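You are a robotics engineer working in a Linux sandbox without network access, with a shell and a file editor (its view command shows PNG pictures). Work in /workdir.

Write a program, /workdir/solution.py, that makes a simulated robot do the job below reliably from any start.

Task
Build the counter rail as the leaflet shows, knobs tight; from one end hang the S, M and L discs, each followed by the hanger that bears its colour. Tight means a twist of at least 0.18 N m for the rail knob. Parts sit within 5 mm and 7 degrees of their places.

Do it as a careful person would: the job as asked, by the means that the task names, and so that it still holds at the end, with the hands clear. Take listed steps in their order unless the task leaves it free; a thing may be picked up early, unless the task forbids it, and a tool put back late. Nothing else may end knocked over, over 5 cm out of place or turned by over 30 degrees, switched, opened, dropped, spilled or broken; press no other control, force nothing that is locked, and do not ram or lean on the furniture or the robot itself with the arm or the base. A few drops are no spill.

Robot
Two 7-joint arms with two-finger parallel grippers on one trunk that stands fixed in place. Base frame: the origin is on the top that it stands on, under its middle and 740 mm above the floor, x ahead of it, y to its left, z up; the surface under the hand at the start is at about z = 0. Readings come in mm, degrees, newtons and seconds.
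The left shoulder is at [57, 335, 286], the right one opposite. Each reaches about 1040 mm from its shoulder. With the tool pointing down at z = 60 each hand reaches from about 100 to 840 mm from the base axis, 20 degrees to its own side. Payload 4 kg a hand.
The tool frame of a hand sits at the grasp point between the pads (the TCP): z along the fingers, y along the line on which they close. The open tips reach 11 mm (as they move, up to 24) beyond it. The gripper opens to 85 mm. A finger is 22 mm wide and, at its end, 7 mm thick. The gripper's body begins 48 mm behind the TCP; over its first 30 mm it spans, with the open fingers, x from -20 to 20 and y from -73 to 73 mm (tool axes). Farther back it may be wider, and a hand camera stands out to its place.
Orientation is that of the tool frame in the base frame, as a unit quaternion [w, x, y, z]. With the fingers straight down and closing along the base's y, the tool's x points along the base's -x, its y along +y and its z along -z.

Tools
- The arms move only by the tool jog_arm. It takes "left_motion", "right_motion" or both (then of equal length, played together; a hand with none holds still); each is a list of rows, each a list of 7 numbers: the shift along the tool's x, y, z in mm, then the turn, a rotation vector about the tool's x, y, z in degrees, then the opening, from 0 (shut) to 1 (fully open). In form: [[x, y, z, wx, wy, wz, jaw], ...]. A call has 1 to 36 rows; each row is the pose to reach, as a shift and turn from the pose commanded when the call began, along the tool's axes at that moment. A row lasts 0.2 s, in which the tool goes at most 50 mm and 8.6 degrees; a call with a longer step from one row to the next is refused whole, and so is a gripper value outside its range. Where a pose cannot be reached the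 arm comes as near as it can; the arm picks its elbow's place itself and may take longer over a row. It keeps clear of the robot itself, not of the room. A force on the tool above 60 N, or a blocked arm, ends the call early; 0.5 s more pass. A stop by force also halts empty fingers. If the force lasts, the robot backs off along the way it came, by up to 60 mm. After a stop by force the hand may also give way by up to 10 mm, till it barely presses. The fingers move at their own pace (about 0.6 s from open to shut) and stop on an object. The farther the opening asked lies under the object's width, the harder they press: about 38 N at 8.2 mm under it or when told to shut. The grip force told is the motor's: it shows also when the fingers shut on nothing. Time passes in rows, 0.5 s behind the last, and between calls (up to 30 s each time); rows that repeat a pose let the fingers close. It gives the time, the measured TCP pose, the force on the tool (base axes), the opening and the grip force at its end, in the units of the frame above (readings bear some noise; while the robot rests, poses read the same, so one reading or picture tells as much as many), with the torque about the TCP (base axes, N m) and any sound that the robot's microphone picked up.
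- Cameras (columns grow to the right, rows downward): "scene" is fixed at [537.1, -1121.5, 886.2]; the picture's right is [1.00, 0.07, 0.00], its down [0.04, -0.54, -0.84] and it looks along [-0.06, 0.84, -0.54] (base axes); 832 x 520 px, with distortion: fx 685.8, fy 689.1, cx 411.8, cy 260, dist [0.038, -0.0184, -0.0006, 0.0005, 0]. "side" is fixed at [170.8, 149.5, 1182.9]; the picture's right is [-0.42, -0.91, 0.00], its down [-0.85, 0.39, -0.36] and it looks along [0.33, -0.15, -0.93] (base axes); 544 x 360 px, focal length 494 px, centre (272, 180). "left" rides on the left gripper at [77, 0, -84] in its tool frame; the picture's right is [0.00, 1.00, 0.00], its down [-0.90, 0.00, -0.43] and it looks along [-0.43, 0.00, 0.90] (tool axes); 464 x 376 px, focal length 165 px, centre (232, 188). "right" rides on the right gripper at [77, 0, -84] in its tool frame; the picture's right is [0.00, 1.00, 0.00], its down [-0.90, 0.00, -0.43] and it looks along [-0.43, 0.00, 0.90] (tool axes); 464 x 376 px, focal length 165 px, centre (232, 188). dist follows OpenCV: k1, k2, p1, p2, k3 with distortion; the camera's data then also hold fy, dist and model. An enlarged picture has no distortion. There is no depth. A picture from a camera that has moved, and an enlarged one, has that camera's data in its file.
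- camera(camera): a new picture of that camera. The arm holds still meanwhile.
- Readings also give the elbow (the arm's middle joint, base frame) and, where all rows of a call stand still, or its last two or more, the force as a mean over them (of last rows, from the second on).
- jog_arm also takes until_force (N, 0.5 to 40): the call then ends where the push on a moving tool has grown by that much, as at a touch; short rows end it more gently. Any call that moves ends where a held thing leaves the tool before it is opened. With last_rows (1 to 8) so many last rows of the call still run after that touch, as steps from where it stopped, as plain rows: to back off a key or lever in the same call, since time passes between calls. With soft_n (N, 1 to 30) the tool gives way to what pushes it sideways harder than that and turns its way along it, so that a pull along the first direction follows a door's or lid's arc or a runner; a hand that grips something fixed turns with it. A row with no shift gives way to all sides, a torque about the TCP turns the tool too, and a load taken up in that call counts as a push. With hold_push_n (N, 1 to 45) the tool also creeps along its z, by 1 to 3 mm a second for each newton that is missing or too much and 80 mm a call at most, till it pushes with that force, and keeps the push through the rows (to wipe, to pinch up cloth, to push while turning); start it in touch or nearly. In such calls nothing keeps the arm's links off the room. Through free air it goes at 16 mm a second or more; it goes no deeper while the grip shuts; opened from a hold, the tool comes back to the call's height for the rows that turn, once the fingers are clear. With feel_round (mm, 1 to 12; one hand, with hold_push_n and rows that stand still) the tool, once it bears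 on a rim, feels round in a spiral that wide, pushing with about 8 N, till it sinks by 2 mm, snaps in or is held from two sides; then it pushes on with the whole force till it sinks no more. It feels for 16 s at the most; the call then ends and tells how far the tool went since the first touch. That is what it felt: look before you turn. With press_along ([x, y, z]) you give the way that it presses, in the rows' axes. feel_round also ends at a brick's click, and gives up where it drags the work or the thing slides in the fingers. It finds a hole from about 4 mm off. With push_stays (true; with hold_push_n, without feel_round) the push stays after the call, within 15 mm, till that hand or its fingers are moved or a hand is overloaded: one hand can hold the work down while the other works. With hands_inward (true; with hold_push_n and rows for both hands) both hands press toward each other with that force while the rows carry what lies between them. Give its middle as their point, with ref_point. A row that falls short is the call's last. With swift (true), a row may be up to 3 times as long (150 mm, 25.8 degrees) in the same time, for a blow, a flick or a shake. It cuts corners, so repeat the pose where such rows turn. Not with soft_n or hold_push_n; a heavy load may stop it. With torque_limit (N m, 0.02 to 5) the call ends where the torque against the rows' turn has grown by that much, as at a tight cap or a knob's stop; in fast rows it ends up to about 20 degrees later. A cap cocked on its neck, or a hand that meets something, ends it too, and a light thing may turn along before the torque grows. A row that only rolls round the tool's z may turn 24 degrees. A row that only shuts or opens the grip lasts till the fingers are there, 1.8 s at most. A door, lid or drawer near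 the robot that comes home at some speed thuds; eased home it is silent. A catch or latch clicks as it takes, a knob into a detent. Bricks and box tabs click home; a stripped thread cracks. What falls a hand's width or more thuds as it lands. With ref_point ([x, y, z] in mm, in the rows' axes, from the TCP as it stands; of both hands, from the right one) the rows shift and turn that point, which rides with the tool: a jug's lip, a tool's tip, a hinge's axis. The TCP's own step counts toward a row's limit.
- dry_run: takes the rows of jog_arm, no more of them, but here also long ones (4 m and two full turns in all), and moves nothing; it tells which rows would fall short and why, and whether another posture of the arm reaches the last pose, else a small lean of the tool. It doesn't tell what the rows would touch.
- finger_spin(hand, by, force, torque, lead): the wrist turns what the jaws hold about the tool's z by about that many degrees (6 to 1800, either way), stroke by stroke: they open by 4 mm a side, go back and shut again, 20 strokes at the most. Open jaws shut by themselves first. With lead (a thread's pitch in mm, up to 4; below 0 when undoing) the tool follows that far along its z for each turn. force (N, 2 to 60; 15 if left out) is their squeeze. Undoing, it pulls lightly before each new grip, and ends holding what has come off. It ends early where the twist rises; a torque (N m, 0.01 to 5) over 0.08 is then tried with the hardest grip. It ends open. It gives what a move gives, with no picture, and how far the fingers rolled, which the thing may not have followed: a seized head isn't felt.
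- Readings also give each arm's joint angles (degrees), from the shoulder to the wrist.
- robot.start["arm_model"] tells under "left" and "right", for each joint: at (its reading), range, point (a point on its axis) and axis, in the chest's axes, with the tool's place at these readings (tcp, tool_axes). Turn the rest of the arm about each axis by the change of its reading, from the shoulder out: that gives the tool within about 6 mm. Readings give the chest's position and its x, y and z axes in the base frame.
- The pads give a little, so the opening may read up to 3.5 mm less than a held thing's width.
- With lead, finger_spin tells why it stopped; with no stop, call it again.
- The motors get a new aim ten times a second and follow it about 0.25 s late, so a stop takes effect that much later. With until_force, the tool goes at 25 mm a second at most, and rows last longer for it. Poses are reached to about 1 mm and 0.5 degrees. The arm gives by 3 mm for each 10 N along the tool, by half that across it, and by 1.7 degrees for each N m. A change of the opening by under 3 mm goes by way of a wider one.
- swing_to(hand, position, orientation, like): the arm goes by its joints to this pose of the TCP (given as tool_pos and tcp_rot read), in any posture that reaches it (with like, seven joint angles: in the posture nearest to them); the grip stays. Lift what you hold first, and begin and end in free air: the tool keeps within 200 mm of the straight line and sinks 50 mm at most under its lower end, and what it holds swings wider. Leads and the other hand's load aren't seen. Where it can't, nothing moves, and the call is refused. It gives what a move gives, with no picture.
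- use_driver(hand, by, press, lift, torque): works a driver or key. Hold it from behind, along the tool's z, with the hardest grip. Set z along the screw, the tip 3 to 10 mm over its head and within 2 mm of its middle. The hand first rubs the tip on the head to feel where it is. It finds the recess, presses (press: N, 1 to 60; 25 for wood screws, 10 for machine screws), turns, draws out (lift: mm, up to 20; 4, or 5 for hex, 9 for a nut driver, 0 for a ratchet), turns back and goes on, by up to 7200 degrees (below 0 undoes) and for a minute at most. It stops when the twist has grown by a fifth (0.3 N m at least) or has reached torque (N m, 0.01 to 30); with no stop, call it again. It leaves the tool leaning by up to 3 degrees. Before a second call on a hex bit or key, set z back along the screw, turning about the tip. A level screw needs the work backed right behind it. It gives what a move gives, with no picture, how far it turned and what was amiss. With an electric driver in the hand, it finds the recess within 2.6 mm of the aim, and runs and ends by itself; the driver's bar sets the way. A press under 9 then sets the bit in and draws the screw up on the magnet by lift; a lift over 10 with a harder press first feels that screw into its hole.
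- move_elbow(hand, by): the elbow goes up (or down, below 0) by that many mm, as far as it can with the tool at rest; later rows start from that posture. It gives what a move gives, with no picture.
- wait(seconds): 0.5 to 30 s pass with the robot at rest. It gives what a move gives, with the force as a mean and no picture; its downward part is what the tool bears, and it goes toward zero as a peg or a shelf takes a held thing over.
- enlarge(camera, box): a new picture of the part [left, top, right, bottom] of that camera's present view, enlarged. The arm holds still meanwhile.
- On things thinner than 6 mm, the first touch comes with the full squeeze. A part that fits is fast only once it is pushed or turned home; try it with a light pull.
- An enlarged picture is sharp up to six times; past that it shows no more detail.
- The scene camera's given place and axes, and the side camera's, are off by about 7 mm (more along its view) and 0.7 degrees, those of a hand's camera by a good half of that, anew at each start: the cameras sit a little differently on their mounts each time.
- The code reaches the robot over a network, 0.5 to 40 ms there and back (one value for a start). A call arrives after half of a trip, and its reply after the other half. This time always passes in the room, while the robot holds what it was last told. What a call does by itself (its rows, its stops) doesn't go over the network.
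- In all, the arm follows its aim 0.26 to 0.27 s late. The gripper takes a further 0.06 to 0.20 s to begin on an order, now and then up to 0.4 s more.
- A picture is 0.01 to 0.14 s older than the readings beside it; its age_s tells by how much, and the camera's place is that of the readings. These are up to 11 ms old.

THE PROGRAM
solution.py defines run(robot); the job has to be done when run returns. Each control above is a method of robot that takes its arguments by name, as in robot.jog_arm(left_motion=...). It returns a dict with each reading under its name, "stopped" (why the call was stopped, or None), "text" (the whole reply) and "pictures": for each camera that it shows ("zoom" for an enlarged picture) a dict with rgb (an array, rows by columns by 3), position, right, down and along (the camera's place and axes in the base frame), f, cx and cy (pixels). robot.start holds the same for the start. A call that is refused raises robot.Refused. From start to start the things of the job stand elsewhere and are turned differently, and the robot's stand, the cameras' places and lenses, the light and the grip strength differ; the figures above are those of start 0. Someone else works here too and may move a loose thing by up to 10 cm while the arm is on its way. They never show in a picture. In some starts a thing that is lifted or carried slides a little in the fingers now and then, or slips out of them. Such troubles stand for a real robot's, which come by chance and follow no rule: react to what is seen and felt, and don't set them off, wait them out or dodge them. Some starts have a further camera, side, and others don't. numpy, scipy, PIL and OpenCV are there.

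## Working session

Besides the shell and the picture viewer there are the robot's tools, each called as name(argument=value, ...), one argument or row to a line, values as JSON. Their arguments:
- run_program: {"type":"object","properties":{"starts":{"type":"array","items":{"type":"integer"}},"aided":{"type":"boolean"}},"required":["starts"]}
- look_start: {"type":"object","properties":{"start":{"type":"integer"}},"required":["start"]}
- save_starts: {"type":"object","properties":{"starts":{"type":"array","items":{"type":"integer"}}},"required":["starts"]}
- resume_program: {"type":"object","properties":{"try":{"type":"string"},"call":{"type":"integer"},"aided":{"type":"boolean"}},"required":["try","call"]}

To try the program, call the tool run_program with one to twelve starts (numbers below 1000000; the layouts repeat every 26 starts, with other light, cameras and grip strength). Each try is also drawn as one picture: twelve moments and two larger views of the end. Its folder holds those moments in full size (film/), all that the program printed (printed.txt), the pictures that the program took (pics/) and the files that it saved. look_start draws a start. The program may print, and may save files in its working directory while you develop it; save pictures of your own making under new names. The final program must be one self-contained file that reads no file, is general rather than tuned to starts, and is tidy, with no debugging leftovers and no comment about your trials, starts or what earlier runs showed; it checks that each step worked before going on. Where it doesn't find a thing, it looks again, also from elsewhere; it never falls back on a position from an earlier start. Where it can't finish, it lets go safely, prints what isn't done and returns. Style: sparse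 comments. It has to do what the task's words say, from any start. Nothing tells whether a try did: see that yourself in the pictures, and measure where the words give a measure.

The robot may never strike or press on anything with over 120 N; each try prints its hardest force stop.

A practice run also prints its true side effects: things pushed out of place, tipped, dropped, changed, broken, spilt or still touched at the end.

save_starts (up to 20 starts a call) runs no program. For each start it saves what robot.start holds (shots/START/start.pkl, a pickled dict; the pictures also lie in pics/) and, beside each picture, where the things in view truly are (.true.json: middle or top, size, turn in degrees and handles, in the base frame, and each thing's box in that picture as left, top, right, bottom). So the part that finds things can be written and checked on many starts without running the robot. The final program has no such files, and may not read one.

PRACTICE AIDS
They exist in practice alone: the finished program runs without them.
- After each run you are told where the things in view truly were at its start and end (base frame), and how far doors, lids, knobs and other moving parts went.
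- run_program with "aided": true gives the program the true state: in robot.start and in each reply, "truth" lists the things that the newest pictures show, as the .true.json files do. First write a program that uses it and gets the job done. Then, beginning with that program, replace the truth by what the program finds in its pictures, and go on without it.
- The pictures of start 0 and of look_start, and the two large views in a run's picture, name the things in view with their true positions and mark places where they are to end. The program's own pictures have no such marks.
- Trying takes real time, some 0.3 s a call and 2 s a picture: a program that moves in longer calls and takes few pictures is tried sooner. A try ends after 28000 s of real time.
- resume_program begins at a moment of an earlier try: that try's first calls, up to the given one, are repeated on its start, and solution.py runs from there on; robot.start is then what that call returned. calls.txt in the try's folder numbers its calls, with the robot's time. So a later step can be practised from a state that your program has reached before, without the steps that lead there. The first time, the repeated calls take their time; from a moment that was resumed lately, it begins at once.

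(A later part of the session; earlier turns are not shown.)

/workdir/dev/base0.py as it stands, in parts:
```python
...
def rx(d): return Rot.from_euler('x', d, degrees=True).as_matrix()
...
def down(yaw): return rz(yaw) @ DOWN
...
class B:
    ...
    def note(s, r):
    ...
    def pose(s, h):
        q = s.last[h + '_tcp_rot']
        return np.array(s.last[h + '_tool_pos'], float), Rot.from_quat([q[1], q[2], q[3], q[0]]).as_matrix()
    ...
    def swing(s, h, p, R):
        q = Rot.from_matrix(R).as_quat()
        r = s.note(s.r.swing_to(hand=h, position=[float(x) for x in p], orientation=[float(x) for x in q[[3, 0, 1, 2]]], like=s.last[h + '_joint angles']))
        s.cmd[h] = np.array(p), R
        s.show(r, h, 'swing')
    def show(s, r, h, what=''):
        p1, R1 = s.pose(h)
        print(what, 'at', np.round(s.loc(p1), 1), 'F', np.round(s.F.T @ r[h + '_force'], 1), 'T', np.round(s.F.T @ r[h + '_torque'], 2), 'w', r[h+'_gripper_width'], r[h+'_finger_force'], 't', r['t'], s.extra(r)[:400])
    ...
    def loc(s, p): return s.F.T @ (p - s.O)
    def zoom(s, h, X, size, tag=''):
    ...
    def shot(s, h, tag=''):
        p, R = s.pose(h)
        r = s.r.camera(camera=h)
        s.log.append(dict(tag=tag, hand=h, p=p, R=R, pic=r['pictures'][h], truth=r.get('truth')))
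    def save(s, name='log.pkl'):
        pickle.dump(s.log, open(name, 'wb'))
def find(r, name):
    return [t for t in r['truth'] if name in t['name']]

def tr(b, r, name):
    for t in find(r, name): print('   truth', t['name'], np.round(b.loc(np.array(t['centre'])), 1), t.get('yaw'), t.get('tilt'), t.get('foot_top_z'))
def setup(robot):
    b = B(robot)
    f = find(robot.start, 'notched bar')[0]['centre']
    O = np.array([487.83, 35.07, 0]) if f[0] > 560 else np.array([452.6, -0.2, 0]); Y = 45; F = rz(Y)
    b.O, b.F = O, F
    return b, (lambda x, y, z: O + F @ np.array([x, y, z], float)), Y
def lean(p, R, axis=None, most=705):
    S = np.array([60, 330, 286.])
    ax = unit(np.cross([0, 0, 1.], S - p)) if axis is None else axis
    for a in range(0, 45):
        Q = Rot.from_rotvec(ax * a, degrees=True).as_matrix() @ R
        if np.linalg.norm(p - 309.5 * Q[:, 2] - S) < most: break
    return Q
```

run_program(
  starts=[1],
  aided=true,
)

```text
start 1: the program ran to its end; ended at 106 s after 63 calls; force stops 0; side effects: none; picture: runs/016_start1/film.png
truly, at the start (base frame, mm): rail upright middle [629.0, 290.0, 117.0], turned 45.0 degrees; rail upright middle [693.0, 353.0, 117.0], turned 45.0 degrees; notched bar middle [580.0, -57.0, 29.0], turned 45.0 degrees; yellow size disc middle [774.0, 293.0, 48.0], turned 45.0 degrees; small child hanger middle [266.0, -215.0, 86.0], turned 45.0 degrees; green size disc middle [697.0, 216.0, 48.0], turned 45.0 degrees; medium child hanger middle [227.0, -254.0, 86.0], turned 45.0 degrees; red size disc middle [735.0, 254.0, 48.0], turned 45.0 degrees; large child hanger middle [304.0, -176.0, 86.0], turned 45.0 degrees; rail knob middle [774.0, 145.0, 25.0], turned 45.0 degrees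; rail knob middle [838.0, 208.0, 25.0], turned 45.0 degrees; rail foot middle [488.0, 35.0, 26.0], turned 45.0 degrees; rail board middle [502.0, 21.0, 32.0], turned 45.0 degrees
truly, at the end (base frame, mm): rail upright middle [353.0, -99.0, 121.0], turned 45.0 degrees; rail upright middle [622.0, 170.0, 121.0], turned 45.0 degrees; notched bar middle [583.0, -57.0, 33.0], turned 47.0 degrees; yellow size disc middle [774.0, 293.0, 48.0], turned 45.0 degrees; small child hanger middle [266.0, -215.0, 86.0], turned 45.0 degrees; green size disc middle [697.0, 216.0, 48.0], turned 45.0 degrees; medium child hanger middle [227.0, -254.0, 86.0], turned 45.0 degrees; red size disc middle [735.0, 254.0, 48.0], turned 45.0 degrees; large child hanger middle [305.0, -176.0, 86.0], turned 45.0 degrees; rail knob middle [687.0, 80.0, 25.0], turned 28.0 degrees; rail knob middle [838.0, 208.0, 25.0], turned 45.0 degrees; rail foot middle [488.0, 35.0, 26.0], turned 45.0 degrees; rail board middle [502.0, 21.0, 32.0], turned 45.0 degrees; rail leaflet middle [289.0, 234.0, 133.0], turned 43.0 degrees
upright width 15.8 26.9 t 18.1
go l [-190.    0.  180.] err [-0.2 -0.1 10.7] [-0.26  0.02  0.08] F [ 0.7 -0.3  0. ] w 15.8 26.0 T [-0.07 -0.01  0.  ] t 28.4 stopped in row 14 (left hand): the force on the tool changed by as much as was asked; the commanded pose now lies on the row's line, as far along as the tool got
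upright width 16.0 27.6 t 39.3
go l [190.  -0. 180.] err [-0.1 -0.7 10.1] [-0.06 -0.15 -0.03] F [ 1.1 -0.9  0.5] w 16.0 26.9 T [-0.12 -0.05 -0.01] t 48.4 stopped in row 14 (left hand): the force on the tool changed by as much as was asked; the commanded pose now lies on the row's line, as far along as the tool got
notched bar width 7.7 26.3 t 60.0
!!! SHIFT notched bar t 61.4 [-0.7 -0.2 26.6] yaw 45.0 tilt 0 at [   1. -130.   29.] w 0.0 
!!! SHIFT notched bar t 62.2 [ 1.  -0.6  4.7] yaw 45.0 tilt 0 at [   1. -130.   29.] w 0.0 stopped in row 2 (left hand): the held thing left the tool; the commanded pose is now the measured one
!!! SHIFT notched bar t 64.0 [ -2.6 131.3 191.5] yaw 45.0 tilt 0 at [   1. -130.   29.] w 0.0 
!!! SHIFT notched bar t 65.3 [  0.9  -0.2 -15.1] yaw 45.0 tilt 0 at [   1. -130.   29.] w 0.0 
!!! SHIFT notched bar t 69.9 [  1.1   0.7 -38.6] yaw 45.0 tilt 0 at [   1. -130.   29.] w 0.0 
go l [  0.   0. 214.] err [-0.4  1.  -2.2] [ 0.15  0.06 -0.08] F [-0.2 -0.5 -0.1] w 0.0 20.5 T [0. 0. 0.] t 69.9 
knob width 27.8 26.8 t 82.8
go l [ 168.8 -113.    35.8] err [-0.1 -1.  24.1] [-0.36  0.41 -0.49] F [-1.2  1.1  3.7] w 27.2 27.2 T [-0.01  0.04 -0.03] t 87.4 stopped in row 3 (left hand): the force on the tool changed by as much as was asked; the commanded pose now lies on the row's line, as far along as the tool got
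knob width 47.4 12.3 t 99.0
!!! SHIFT knob t 100.1 [-3.2  2.2 35. ] yaw 28.0 tilt 0 at [ 173. -109.   25.] w 0.0 stopped in row 3 (left hand): the held thing left the tool; the commanded pose is now the measured one
!!! SHIFT knob t 101.8 [ 55.7  32.7 203.5] yaw 28.0 tilt 0 at [ 173. -109.   25.] w 0.0 
!!! SHIFT knob t 105.8 [ 71.1 330.2   2.2] yaw 28.0 tilt 0 at [ 173. -109.   25.] w 0.0 
off [122.75103664 359.12355635 257.49420242]
!!! LOST
```

```bash
cd /workdir && cat > dev/e12.py <<'E'
class Lost(Exception): pass
def run(robot):
    b, W, Y = setup(robot)
    try: job(robot, b, W, Y)
    finally: b.save()
def job(robot, b, W, Y):
    L, Rr = 'left', 'right'
    def go(h, *a, **k):
        r = b.go(h, *a, quiet=True, **k)
        if 'until_force' in k or r['stopped']: print('  at', np.round(b.loc(b.pose(h)[0]), 1), 'F', np.round(b.F.T @ r[h + '_force'], 1), 't', r['t'], (r['stopped'] or '')[:70])
        if getattr(b, 'watch', None) and r[h + '_gripper_width'] < 1.5: raise Lost()
        return r
    def grab(h, name):
        go(h, jaw=0, hold=4); b.rel = None; b.watch = h, name; b.note(robot.camera(camera=h)); print(name, 'width', b.last[h + '_gripper_width'], b.last[h + '_finger_force'], 't', b.last['t'])
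    def free(h, jaw):
        b.watch = None; go(h, jaw=jaw, hold=3)
    seen = {}
    def true(h, name, near):
        ts = find(robot.camera(camera=h), name)
        if not ts: print('!!! unseen', name); return near, 45
        t = min(ts, key=lambda t: np.linalg.norm(np.array(t['centre']) - near)); c = np.array(t['centre'])
        if np.linalg.norm(c - near) > 3 or t['tilt']: print('!!! MOVED', name, np.round(b.loc(near)), np.round(b.loc(c)), t['yaw'], t['tilt'], 't', b.last['t']); b.zoom(h, c, 200, 'moved'); b.log.append(dict(tag='scene', pic=robot.camera(camera='scene')['pictures']['scene']))
        return (c if np.linalg.norm(c - near) > 1.5 else near), t['yaw']
    def tries(h, f, *a):
        for k in range(4):
            try: return f(*a)
            except Lost:
                print('!!! LOST', b.watch, 'at', np.round(b.loc(b.pose(h)[0])), 't', b.last['t']); name = b.watch[1]; b.watch = None
                b.cmd[h] = b.pose(h); b.note(robot.wait(seconds=2))
                p = b.cmd[h][0]
                go(h, [p[0], p[1], max(p[2], 200)]); tr(b, robot.camera(camera='scene'), name)
                b.log.append(dict(tag='lost', pic=robot.camera(camera='scene')['pictures']['scene']))
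        raise Exception('gave up')
    R = down(Y + 90)
    go(Rr, W(-250, -300, 350), R)
    h = L
    def upright(ux, sx):
        go(h, W(ux, 80, 290), R, jaw=0.5)
        c, _ = true(h, 'upright', W(ux, 80, 117))
        go(h, c + [0, 0, 68], R, step=20, hold=2)
        grab(h, 'upright')
        go(h, c + [0, 0, 108], R, step=8)
        go(h, c + [0, 0, 173], R)
        go(h, W(sx, 0, 290), R)
        off = R @ b.rel
        go(h, W(sx, 0, 153) - off * [0, 0, 1], R, hold=2)
        go(h, W(sx, 0, 112) - off * [0, 0, 1], R, step=3, until_force=12)
        free(h, 0.45)
        go(h, W(sx, 0, 290), R, step=20)
    for a in ((280, -190), (370, 190)): tries(h, upright, *a)
    def bar():
        R = down(Y + 180)
        go(h, W(0, -130, 290), R, jaw=0.4)
        go(h, W(0, -130, 100), R, hold=1)
        c, yaw = true(h, 'notched bar', W(0, -130, 29))
        go(h, c + [0, 0, 13], down(yaw + 180), step=15, hold=2)
        grab(h, 'notched bar')
        go(h, c + [0, 0, 40], step=8)
        go(h, W(0, -130, 270), R)
        go(h, W(0, 0, 270), R)
        off = R @ b.rel; off[:2] *= np.linalg.norm(off[:2]) > 1.5
        go(h, W(0, 0, 241) - off, R, hold=3)
        go(h, W(0, 0, 201) - off, R, step=2, until_force=4)
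        free(h, 0.3)
        go(h, W(0, 0, 300), R, step=20)
    tries(h, bar)
    az = lambda p: np.degrees(np.arctan2(p[1] - 330, p[0] - 60))
    def fetch(kx):
        K = down(az(W(kx, -125, 0)) + 180)
        go(h, W(170, -50, 290), K, jaw=0.55)
        Q = lean(W(kx, -125, 130), K)
        go(h, W(kx, -125, 200), lean(W(kx, -125, 200), K))
        go(h, W(kx, -125, 130), Q, hold=1)
        c, _ = true(h, 'knob', W(kx, -125, 25))
        Q = lean(c + [0, 0, 75], K)
        go(h, c - 70 * Q[:, 2], Q, hold=1)
        c, _ = true(h, 'knob', c)
        go(h, c - 15 * Q[:, 2], Q, step=15, hold=2)
        grab(h, 'knob')
        go(h, c - 15 * Q[:, 2] + [0, 0, 60], Q)
        c = W(170, -115, 25)
        go(h, c - 15 * Q[:, 2] + [0, 0, 60], Q)
        go(h, c - 15 * Q[:, 2] + [0, 0, 5], Q, hold=1)
        go(h, c - 15 * Q[:, 2] + [0, 0, -4], Q, step=1.5, until_force=3)
        free(h, 0.55)
        go(h, c + [0, 0, 60], K, step=15, hold=1)
    def knob(sx):
        c = W(170, -115, 25); K = down(az(c) + 180)
        go(h, c + [0, 0, 60], K, jaw=0.55, hold=1)
        c, _ = true(h, 'knob', c)
        go(h, c + [0, 0, 14], K, step=15, hold=2)
        grab(h, 'knob')
        go(h, W(170, -110, 180), K)
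        go(h, W(170, -50, 290), K)
        S = down(az(W(sx, 0, 0)) - 25)
        go(h, W(sx, 0, 290), S, hold=2)
        b.zoom(h, W(sx, 0, 276), 50, 'knobheld')
        off = S @ b.rel; print('off', np.round(b.rel, 1))
        go(h, W(sx, 0, 244) - off, S, hold=2)
        b.zoom(h, W(sx, 0, 230), 60, 'knobabove')
        go(h, W(sx, 0, 228) - off, S, step=1.5, until_force=4)
        print('knob centre z', b.pose(h)[0][2] + off[2], [l for l in b.last['text'].split('\n') if 'left joints allow' in l])
        rows = [[0, 0, 0, 0, 0, 10.0 * k, 0] for k in range(1, 18)]
        for _ in range(2):
            r = b.note(robot.jog_arm(left_motion=rows[:17 if _ == 0 else 13], hold_push_n=4, ref_point=[float(x) for x in b.rel], torque_limit=0.15))
            b.show(r, h, 'turned'); b.cmd[h] = b.pose(h)
        r = go(h, b.cmd[h][0] + [0, 0, 4], step=0.7, until_force=5)
        if not r['stopped']: print('!!! NOT CAUGHT')
        go(h, b.cmd[h][0] - [0, 0, 1])
        b.watch = None
        for k in range(5):
            r = b.note(robot.finger_spin(hand=h, by=1800, lead=1.0, force=20, torque=0.28))
            b.show(r, h, 'spin')
            if r['stopped'] or 'twist' in r['text']: break
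        tr(b, robot.camera(camera=h), 'knob')
        b.cmd[h] = b.pose(h); b.jaw[h] = 0.5
        go(h, W(sx, 0, 300), step=15)
        go(h, W(sx, 0, 300), R)
        b.swing(h, W(sx, 0, 300), R)
    for kx, sx in ((280, -190), (370, 190)):
        tries(h, fetch, kx); tries(h, knob, sx)
    def disc(dx, nx, col):
        go(h, W(280, 60, 320), R, jaw=0.25)
        Q = lean(W(dx, -20, 130), R, b.F @ [-1, 0, 0])
        go(h, W(dx, 0, 160), Q, hold=1)
        c, _ = true(h, col, W(dx, -20, 48))
        g = c - 33 * Q[:, 2]
        go(h, g + [0, 0, 45], Q, hold=1)
        go(h, g, Q, step=15, hold=2)
        grab(h, col)
        go(h, g + [0, 0, 50], Q, step=10)
        go(h, W(290, 70, 200), Q)
        go(h, W(280, 70, 340), Q)
        g = g - c
        go(h, W(nx, 0, 300) + g, Q)
        g = -Q @ b.rel
        go(h, W(nx, 0, 258) + g, Q, hold=2)
        go(h, W(nx, 0, 196) + g, Q, step=3, until_force=4)
        free(h, 0.2)
        go(h, W(nx, 0, 300) + g, Q, step=15)
    for a in ((385, -125, 'yellow'), (275, -25, 'green'), (330, 75, 'red')): tries(h, disc, *a)
    go(h, W(300, 200, 350), R)
    h = Rr
    R = down(Y + 270)
    def hanger(hx, nx, name):
        go(h, W(hx, 1, 350), R, jaw=0.25)
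        go(h, W(hx, 1, 220), R, hold=1)
        c, _ = true(h, name, W(hx, -20, 86))
        g = c + b.F @ [0, 21, 74.5]
        go(h, g, R, step=15, hold=2)
        grab(h, name)
        go(h, g + [0, 0, 70], R, step=10)
        go(h, g + [0, 0, 280], R)
        def hook(y, z, a, **k):
            T = b.F @ rx(a)
            return go(h, W(nx, y, z) + T @ [0, 21, 22], T @ b.F.T @ R, **k)
        hook(68, 440, 40)
        hook(68, 373, 40); hook(44, 323, 40, step=20); hook(17.5, 276, 35, step=15, hold=1)
        hook(3.8, 246, 30, step=4, until_force=4); hook(-1, 223.8, 25, step=3, until_force=4); hook(0, 209, 12, step=3, turn=2, until_force=4); hook(0, 205, 0, turn=2, until_force=4)
        hook(0, 186, 0, step=1.5, until_force=3)
        free(h, 0.17)
        go(h, b.cmd[h][0] + b.F @ [0, 10, 40], step=10)
        go(h, W(nx, 30, 350), R)
    for a in ((-335, -75, 'small'), (-390, 25, 'medium'), (-280, 125, 'large')): tries(h, hanger, *a)
    go(h, W(-250, -300, 350), R)
    b.note(robot.wait(seconds=3))
    for t in robot.camera(camera=h)['truth']: print('   end', t['name'], np.round(b.loc(np.array(t['centre'])), 1), t.get('yaw'), t.get('tilt'))
E
cat dev/base0.py dev/e12.py > solution.py
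```

```text
(no output)
```

run_program(
  starts=[0],
  aided=true,
)

```text
start 0: the program ran to its end; ended at 707 s after 233 calls; force stops 0; side effects: none; picture: runs/017_start0/film.png
truly, at the start (base frame, mm): rail upright middle [629.0, 290.0, 117.0], turned 45.0 degrees; rail upright middle [693.0, 354.0, 117.0], turned 45.0 degrees; notched bar middle [580.0, -57.0, 29.0], turned 45.0 degrees; yellow size disc middle [774.0, 293.0, 48.0], turned 45.0 degrees; small child hanger middle [266.0, -215.0, 86.0], turned 45.0 degrees; green size disc middle [697.0, 216.0, 48.0], turned 45.0 degrees; medium child hanger middle [227.0, -254.0, 86.0], turned 45.0 degrees; red size disc middle [735.0, 255.0, 48.0], turned 45.0 degrees; large child hanger middle [304.0, -176.0, 86.0], turned 45.0 degrees; rail knob middle [774.0, 145.0, 25.0], turned 45.0 degrees; rail knob middle [838.0, 209.0, 25.0], turned 45.0 degrees; rail foot middle [488.0, 35.0, 26.0], turned 45.0 degrees; rail board middle [502.0, 21.0, 32.0], turned 45.0 degrees
truly, at the end (base frame, mm): rail upright middle [354.0, -99.0, 121.0], turned 44.0 degrees; rail upright middle [622.0, 170.0, 121.0], turned 43.0 degrees; notched bar middle [489.0, 36.0, 205.0], turned 45.0 degrees; yellow size disc middle [400.0, -53.0, 202.0], turned 45.0 degrees; small child hanger middle [436.0, -19.0, 139.0], turned 45.0 degrees; green size disc middle [470.0, 17.0, 202.0], turned 45.0 degrees; medium child hanger middle [505.0, 53.0, 139.0], turned 45.0 degrees; red size disc middle [540.0, 88.0, 202.0], turned 45.0 degrees; large child hanger middle [568.0, 305.0, 20.0], turned -18.0 degrees; rail knob middle [354.0, -99.0, 229.0], turned 140.0 degrees; rail knob middle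 [622.0, 170.0, 229.0], turned -176.0 degrees; rail leaflet middle [284.0, 210.0, 133.0], turned 48.0 degrees
the arm can: row 3 (row 3: joint 6 at its end (1 is at the shoulder); short by 7.0 mm and 0.0 degrees)
!!! SHIFT large t 690.7 [-3.4 -2.6 -3.1] yaw 40.0 tilt 20 at [ 54.  46. 312.] w 6.2 right hand out of reach, approached as far as the arm can: row 5 (row 5: joint 6 at its end (1 is at the shoulder); short by 4.0 mm and 0.0 degrees)
!!! SHORT [125.  11. 276.] right hand out of reach, approached as far as the arm can: row 5 (row 5: joint 6 at its end (1 is at the shoulder); short by 4.0 mm and 0.0 degrees)
  at [ 58.2  39.  389.1] F [-0.1  0.4  6. ] t 690.7 
!!! SHIFT large t 692.8 [-6.2 -3.4 -4.5] yaw 37.0 tilt 12 at [ 57.  37. 299.] w 6.2 stopped in row 8 (right hand): the force on the tool changed by as much as was asked; the commanded pose now lies on the row's line, as far along as the tool got
  at [ 64.2  37.2 375.5] F [ 0.9  0.5 -0.5] t 692.8 stopped in row 8 (right hand): the force on the tool changed by as muc
  at [ 64.9  36.7 375.1] F [ 0.6 -0.5  1.2] t 694.0 stopped in row 3 (right hand): the force on the tool changed by as muc
!!! SHIFT large t 695.0 [-1.1  1.5 -0.1] yaw 38.0 tilt 10 at [ 59.  36. 297.] w 6.2 stopped in row 1 (right hand): the force on the tool changed by as much as was asked; the commanded pose now lies on the row's line, as far along as the tool got
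  at [ 65.1  38.5 373.9] F [-0.5  0.4 -0.5] t 695.0 stopped in row 1 (right hand): the force on the tool changed by as muc
  at [ 66.   38.9 374.2] F [ 0.8 -0.4  0.8] t 696.2 stopped in row 3 (right hand): the force on the tool changed by as muc
!!! SHORT [ 65.  46. 414.] right hand out of reach, approached as far as the arm can: row 1 (row 1: joint 6 at its end (1 is at the shoulder); short by 8.0 mm and 0.0 degrees)
!!! SHORT [125.  30. 350.] right hand out of reach, approached as far as the arm can: row 1 (row 1: joint 6 at its end (1 is at the shoulder); short by 16.0 mm and 7.0 degrees)
   end rail upright [-189.4   -0.2  121. ] 44.0 0
   end rail upright [190.3   0.5 121. ] 43.0 0
   end notched bar [  1.5  -0.2 205. ] 45.0 0
   end yellow size disc [-124.4   -0.2  202. ] 45.0 0
   end small child hanger [-74.9  -1.6 139. ] 45.0 2
   end green size disc [-25.4  -0.2 202. ] 45.0 0
   end medium child hanger [ 24.8   0.5 139. ] 45.0 1
   end red size disc [ 74.3   0.5 202. ] 45.0 0
   end large child hanger [247.6 134.2  20. ] -18.0 97
   end rail knob [-189.4   -0.2  229. ] 140.0 0
   end rail knob [190.3   0.5 229. ] -176.0 0
   end rail leaflet [-20.4 267.8 133. ] 48.0 0
```

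```bash
cd /workdir && cut -c1-330 runs/017_start0/printed.txt | head -75
```

```text
upright width 15.9 37.7 t 17.9
  at [-189.9   -0.8  188.6] F [0.6 0.2 0.2] t 28.3 stopped in row 14 (left hand): the force on the tool changed by as muc
upright width 16.1 37.8 t 41.0
  at [190.6  -0.7 188.2] F [-1.2  0.8  0.2] t 50.2 stopped in row 14 (left hand): the force on the tool changed by as muc
notched bar width 8.0 37.7 t 62.4
  at [  0.3  -0.8 218.9] F [-0.1  0.6 -1.2] t 74.6 stopped in row 20 (left hand): the force on the tool changed by as muc
knob width 27.3 37.8 t 87.8
  at [ 168.4 -113.4   39.9] F [-0.1 -0.2  0.4] t 94.6 stopped in row 6 (left hand): the force on the tool changed by as much
knob width 27.5 38.1 t 102.4
off [-0.8 -0.  14.1]
  at [-188.9   -0.2  249.2] F [-0.6 -0.3 -0.2] t 113.5 stopped in row 9 (left hand): the force on the tool changed by as much
knob centre z 235.10309239366393 ["left joints allow a turn about the tool's z of: [360.0, -20.0]"]
turned at [-189.9   -2.1  248.5] F [-0.2  0.5  4.6] T [ 0.06 -0.    0.03] w 27.5 37.5 t 118.5 
turned at [-189.7   -1.2  248.3] F [-0.6  0.8  5.1] T [ 0.09 -0.04  0.02] w 27.5 37.8 t 122.4 
  at [-189.6   -0.9  249.5] F [ 0.   0.3 -3.2] t 124.2 
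!!! NOT CAUGHT
spin at [-188.7    1.4  246.8] F [-0.9 -0.1  0.2] T [-0.01  0.02 -0.02] w 41.3 0.0 t 184.4 fingers rolled: 770.0 | strokes: 5
spin at [-186.3    1.2  245.4] F [ 0.   0.1 -0.2] T [ 0.01 -0.01 -0.01] w 41.3 0.0 t 257.5 fingers rolled: 900.0 | strokes: 6
spin at [-189.2    0.5  245.6] F [0.6 0.6 0.6] T [0.01 0.01 0.02] w 41.3 0.1 t 294.1 fingers rolled: 218.0 | strokes: 4 | stopped: the twist at the wrist rose to the torque asked for
   truth rail knob [-189.4   -0.2  229. ] 140.0 0 [215.0, 243.0]
   truth rail knob [ 370.6 -124.6   25. ] 45.0 0 [11.0, 39.0]
swing at [-189.8   -0.1  300. ] F [-0.3 -0.1  0.3] T [ 0.01 -0.01  0.  ] w 43.1 0.1 t 298.0 
knob width 27.5 37.6 t 309.8
  at [ 167.3 -110.    39.2] F [-0.9  0.5  1. ] t 315.8 stopped in row 6 (left hand): the force on the tool changed by as much
knob width 27.7 37.4 t 323.8
off [-0.8 -0.  12.9]
  at [190.9   0.6 247.7] F [-0.8  0.5  0.9] t 336.1 stopped in row 10 (left hand): the force on the tool changed by as muc
knob centre z 234.79999999999998 ["left joints allow a turn about the tool's z of: [350.0, -40.0]"]
turned at [190.8  -1.5 247.4] F [-0.4  0.4  5. ] T [0.09 0.06 0.03] w 27.7 37.6 t 341.0 
turned at [189.5   0.2 246.8] F [-1.4  0.4  5.7] T [0.13 0.04 0.06] w 27.7 38.1 t 345.0 
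  at [189.2   0.2 246.9] F [ 0.2  0.8 -2.1] t 346.9 
!!! NOT CAUGHT
spin at [190.4   0.7 245.5] F [-0.7  0.6 -0.6] T [-0.01  0.01 -0.01] w 41.2 0.0 t 419.7 fingers rolled: 930.0 | strokes: 6
spin at [190.1   0.  243.5] F [-0.8 -0.4  0.4] T [-0.01  0.01  0.03] w 41.2 0.0 t 479.7 fingers rolled: 720.0 | strokes: 5
spin at [190.5   0.  242.5] F [-0.1 -1.3  0.6] T [-0.01  0.02 -0.02] w 40.8 0.0 t 517.2 fingers rolled: 218.0 | strokes: 4 | stopped: the twist at the wrist rose to the torque asked for
   truth rail knob [-189.4   -0.2  229. ] 140.0 0 [215.0, 243.0]
   truth rail knob [190.3   0.5 229. ] -176.0 0 [215.0, 243.0]
swing at [190.4  -0.7 300.3] F [ 0.6 -0.4  0.5] T [0.02 0.05 0.01] w 43.0 0.1 t 520.9 
yellow width 4.0 34.4 t 528.8
  at [-124.4    2.4  239.5] F [ 0.8 -1.1  1. ] t 543.2 stopped in row 20 (left hand): the force on the tool changed by as muc
green width 4.3 34.1 t 557.2
  at [-25.1   0.4 239.2] F [ 0.1 -0.4  0.2] t 569.4 stopped in row 20 (left hand): the force on the tool changed by as muc
red width 4.1 34.4 t 582.6
  at [ 75.   -1.6 239.3] F [-1.1  0.1  0.6] t 594.5 stopped in row 20 (left hand): the force on the tool changed by as muc
!!! MOVED small [-335.  -20.   86.] [-334.  -20.   86.] 45.0 1 t 608.2
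small width 5.8 36.5 t 612.0
  at [-76.4   9.5 275.9] F [ 0.4 -0.2 -0.3] t 623.9 
  at [-75.2   8.8 252.6] F [-0.1 -0.1 -0.3] t 626.0 
  at [-74.5  16.4 236.4] F [ 0.2 -0.4 -1. ] t 628.0 
  at [-76.1  21.7 228.1] F [ 0.3 -0.4 -0.8] t 629.7 
  at [-75.   20.5 215. ] F [ 0.8 -0.4  1.2] t 632.5 stopped in row 11 (right hand): the force on the tool changed by as mu
!!! MOVED medium [-390.  -20.   86.] [-389.  -20.   86.] 45.0 1 t 640.8
medium width 6.3 36.6 t 644.6
!!! SHORT [ 25.  70. 470.] right hand out of reach, approached as far as the arm can: row 11 (row 11: joint 6 at its end (1 is at the shoulder); short by 15.0 mm and 1.0 degrees)
  at [ 23.5   9.5 277.8] F [-0.2 -0.1  0.5] t 658.8 
  at [ 23.4   8.2 254.4] F [-0.7 -0.1  1.2] t 661.0 
  at [ 23.   15.4 238.1] F [ 0.1 -0.2 -0.3] t 662.9 
  at [ 24.  20. 230.] F [-0.9 -0.2  0.3] t 664.7 
  at [ 25.1  20.3 213.9] F [0.  0.  0.6] t 667.8 stopped in row 13 (right hand): the force on the tool changed by as mu
!!! MOVED large [-280.  -20.   86.] [-279.  -20.   86.] 45.0 1 t 676.1
large width 6.2 36.4 t 680.0
!!! SHORT [125.  70. 470.] right hand out of reach, approached as far as the arm can: row 8 (row 8: joint 6 at its end (1 is at the shoulder); short by 24.0 mm and 2.0 degrees)
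!!! SHORT [125.  70. 403.] right hand out of reach, approached as far as the arm can: row 1 (row 1: joint 6 at its end (1 is at the shoulder); short by 23.0 mm and 2.0 degrees)
!!! SHORT [125.  46. 353.] right hand out of reach, approached as far as the arm can: row 3 (row 3: joint 6 at its end (1 is at the shoulder); short by 21.0 mm and 2.0 degrees)
!!! SHIFT large t 689.2 [-7.6 -3.5 -2.8] yaw 42.0 tilt 24 at [ 49.  54. 322.] w 6.2 right hand out of reach, approached as far as the arm can: row 3 (row 3: joint 6 at its end (1 is at the shoulder); short by 7.0 mm and 0.0 degrees)
!!! SHORT [125.  22. 306.] right hand out of reach, approached as far as the arm can: row 3 (row 3: joint 6 at its end (1 is at the shoulder); short by 7.0 mm and 0.0 degrees)
!!! SHIFT large t 690.7 [-3.4 -2.6 -3.1] yaw 40.0 tilt 20 at [ 54.  46. 312.] w 6.2 right hand out of reach, approached as far as the arm can: row 5 (row 5: joint 6 at its end (1 is at the shoulder); short by 4.0 mm and 0.0 degrees)
!!! SHORT [125.  11. 276.] right hand out of reach, approached as far as the arm can: row 5 (row 5: joint 6 at its end (1 is at the shoulder); short by 4.0 mm and 0.0 degrees)
  at [ 58.2  39.  389.1] F [-0.1  0.4  6. ] t 690.7 
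!!! SHIFT large t 692.8 [-6.2 -3.4 -4.5] yaw 37.0 tilt 12 at [ 57.  37. 299.] w 6.2 stopped in row 8 (right hand): the force on the tool changed by as much as was asked; the commanded pose now lies on the row's line, as far along as the tool got
  at [ 64.2  37.2 375.5] F [ 0.9  0.5 -0.5] t 692.8 stopped in row 8 (right hand): the force on the tool changed by as muc
  at [ 64.9  36.7 375.1] F [ 0.6 -0.5  1.2] t 694.0 stopped in row 3 (right hand): the force on the tool changed by as muc
!!! SHIFT large t 695.0 [-1.1  1.5 -0.1] yaw 38.0 tilt 10 at [ 59.  36. 297.] w 6.2 stopped in row 1 (right hand): the force on the tool changed by as much as was asked; the commanded pose now lies on the row's line, as far along as the tool got
  at [ 65.1  38.5 373.9] F [-0.5  0.4 -0.5] t 695.0 stopped in row 1 (right hand): the force on the tool changed by as muc
  at [ 66.   38.9 374.2] F [ 0.8 -0.4  0.8] t 696.2 stopped in row 3 (right hand): the force on the tool changed by as muc
```

View /workdir/runs/017_start0/film.png

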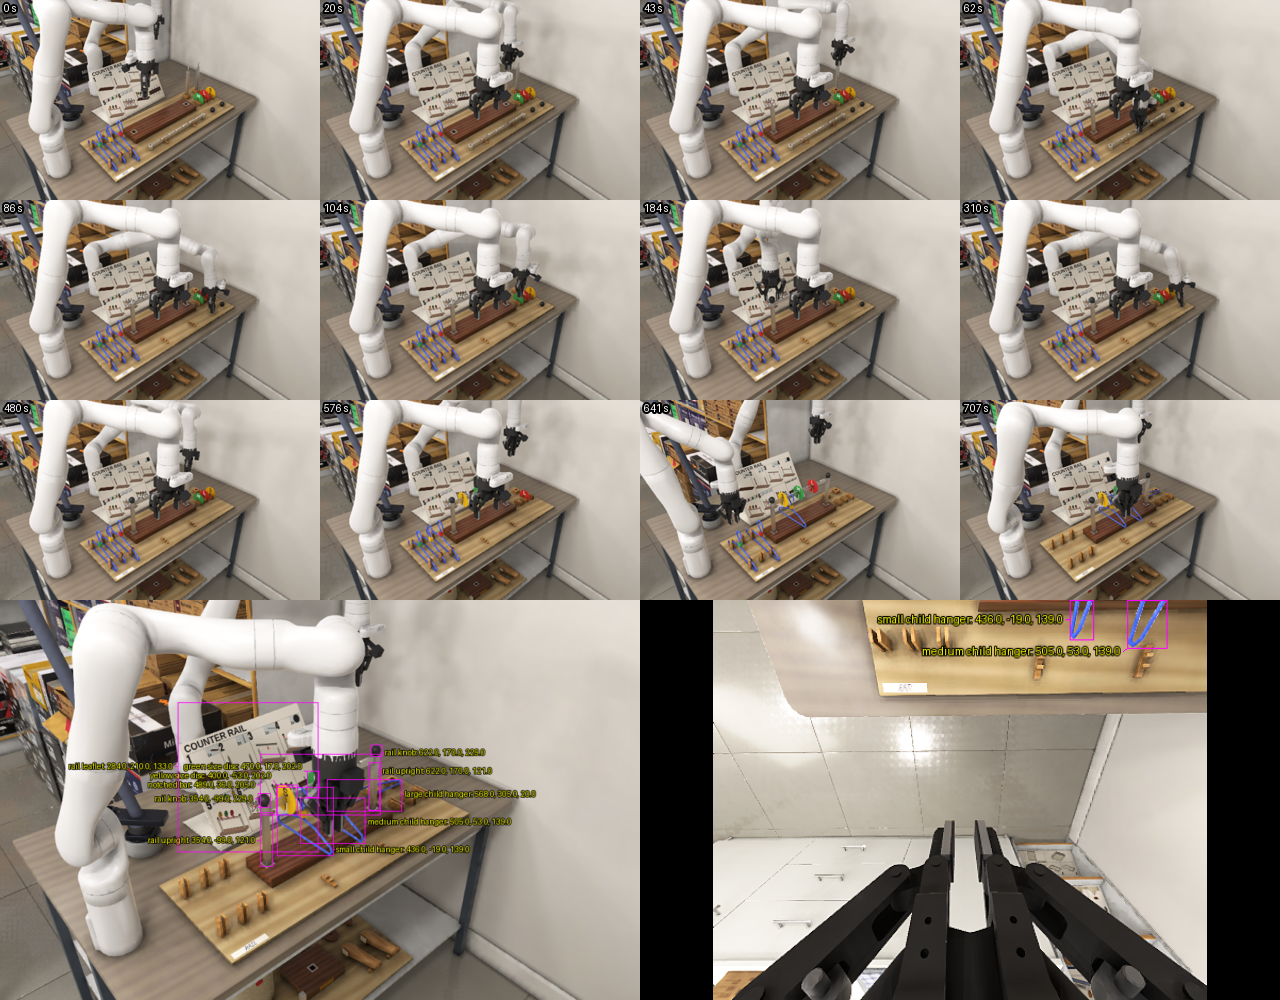

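```bash
cd /workdir && ls -la --time-style=full-iso runs/016_start1 runs/017_start0 | awk '{print $7,$9}' | head -20; python3 - <<'E'
s=open('dev/e12.py').read()
s=s.replace("""    R = down(Y + 270)
    def hanger(hx, nx, name):
        go(h, W(hx, 1, 350), R, jaw=0.25)
        go(h, W(hx, 1, 220), R, hold=1)
""","""    R = b.F @ rx(-22) @ down(270)
    def hanger(hx, nx, name):
        go(h, W(hx, 1, 350), down(Y + 270), jaw=0.25)
        go(h, W(hx, 20, 220), R, hold=1)
""").replace("g = c + b.F @ [0, 21, 74.5]","g = c + b.F @ [0, 26, 69.5]; go(h, g - 30 * R[:, 2], R)").replace("T @ [0, 21, 22]","T @ [0, 26, 17]")
s=s.replace("b.cmd[h][0] + b.F @ [0, 10, 40]","b.cmd[h][0] + b.F @ [0, 18, 40]").replace("go(h, W(nx, 30, 350), R)","go(h, W(nx, 30, 350), down(Y + 270))")
s=s.replace("go(h, W(-250, -300, 350), R)\n    b.note(robot.wait","go(h, W(-250, -200, 350), down(Y + 270))\n    b.note(robot.wait")
s=s.replace("b.cmd[h][0] + [0, 0, 4], step=0.7, until_force=5","b.cmd[h][0] + [0, 0, 8], step=1, until_force=10")
s=s.replace("    for t in robot.camera(camera=h)['truth']: print('   end', t['name'], np.round(b.loc(np.array(t['centre'])), 1), t.get('yaw'), t.get('tilt'))\n","    print('\\n' * 2500)\n")
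s=s.replace("        go(h, g + [0, 0, 280], R)\n","        go(h, g + [0, 0, 280], R, hold=2); b.shot(h, 'hangerheld')\n")
open('dev/e12.py','w').write(s)
E
cat dev/base0.py dev/e12.py > solution.py
```

```text
 
 
19:53:27.021030193 .
19:54:54.493031757 ..
00:00:00.000000000 calls.txt
19:53:27.001030193 film
00:00:00.000000000 film.png
19:53:18.587007297 log.pkl
19:53:18.573298008 pics
19:53:18.581030042 printed.txt
19:51:36.540264156 solution.py
 
 
 
20:06:33.817044262 .
19:54:54.493031757 ..
00:00:00.000000000 calls.txt
20:06:33.753044261 film
00:00:00.000000000 film.png
20:06:12.445043880 log.pkl
```

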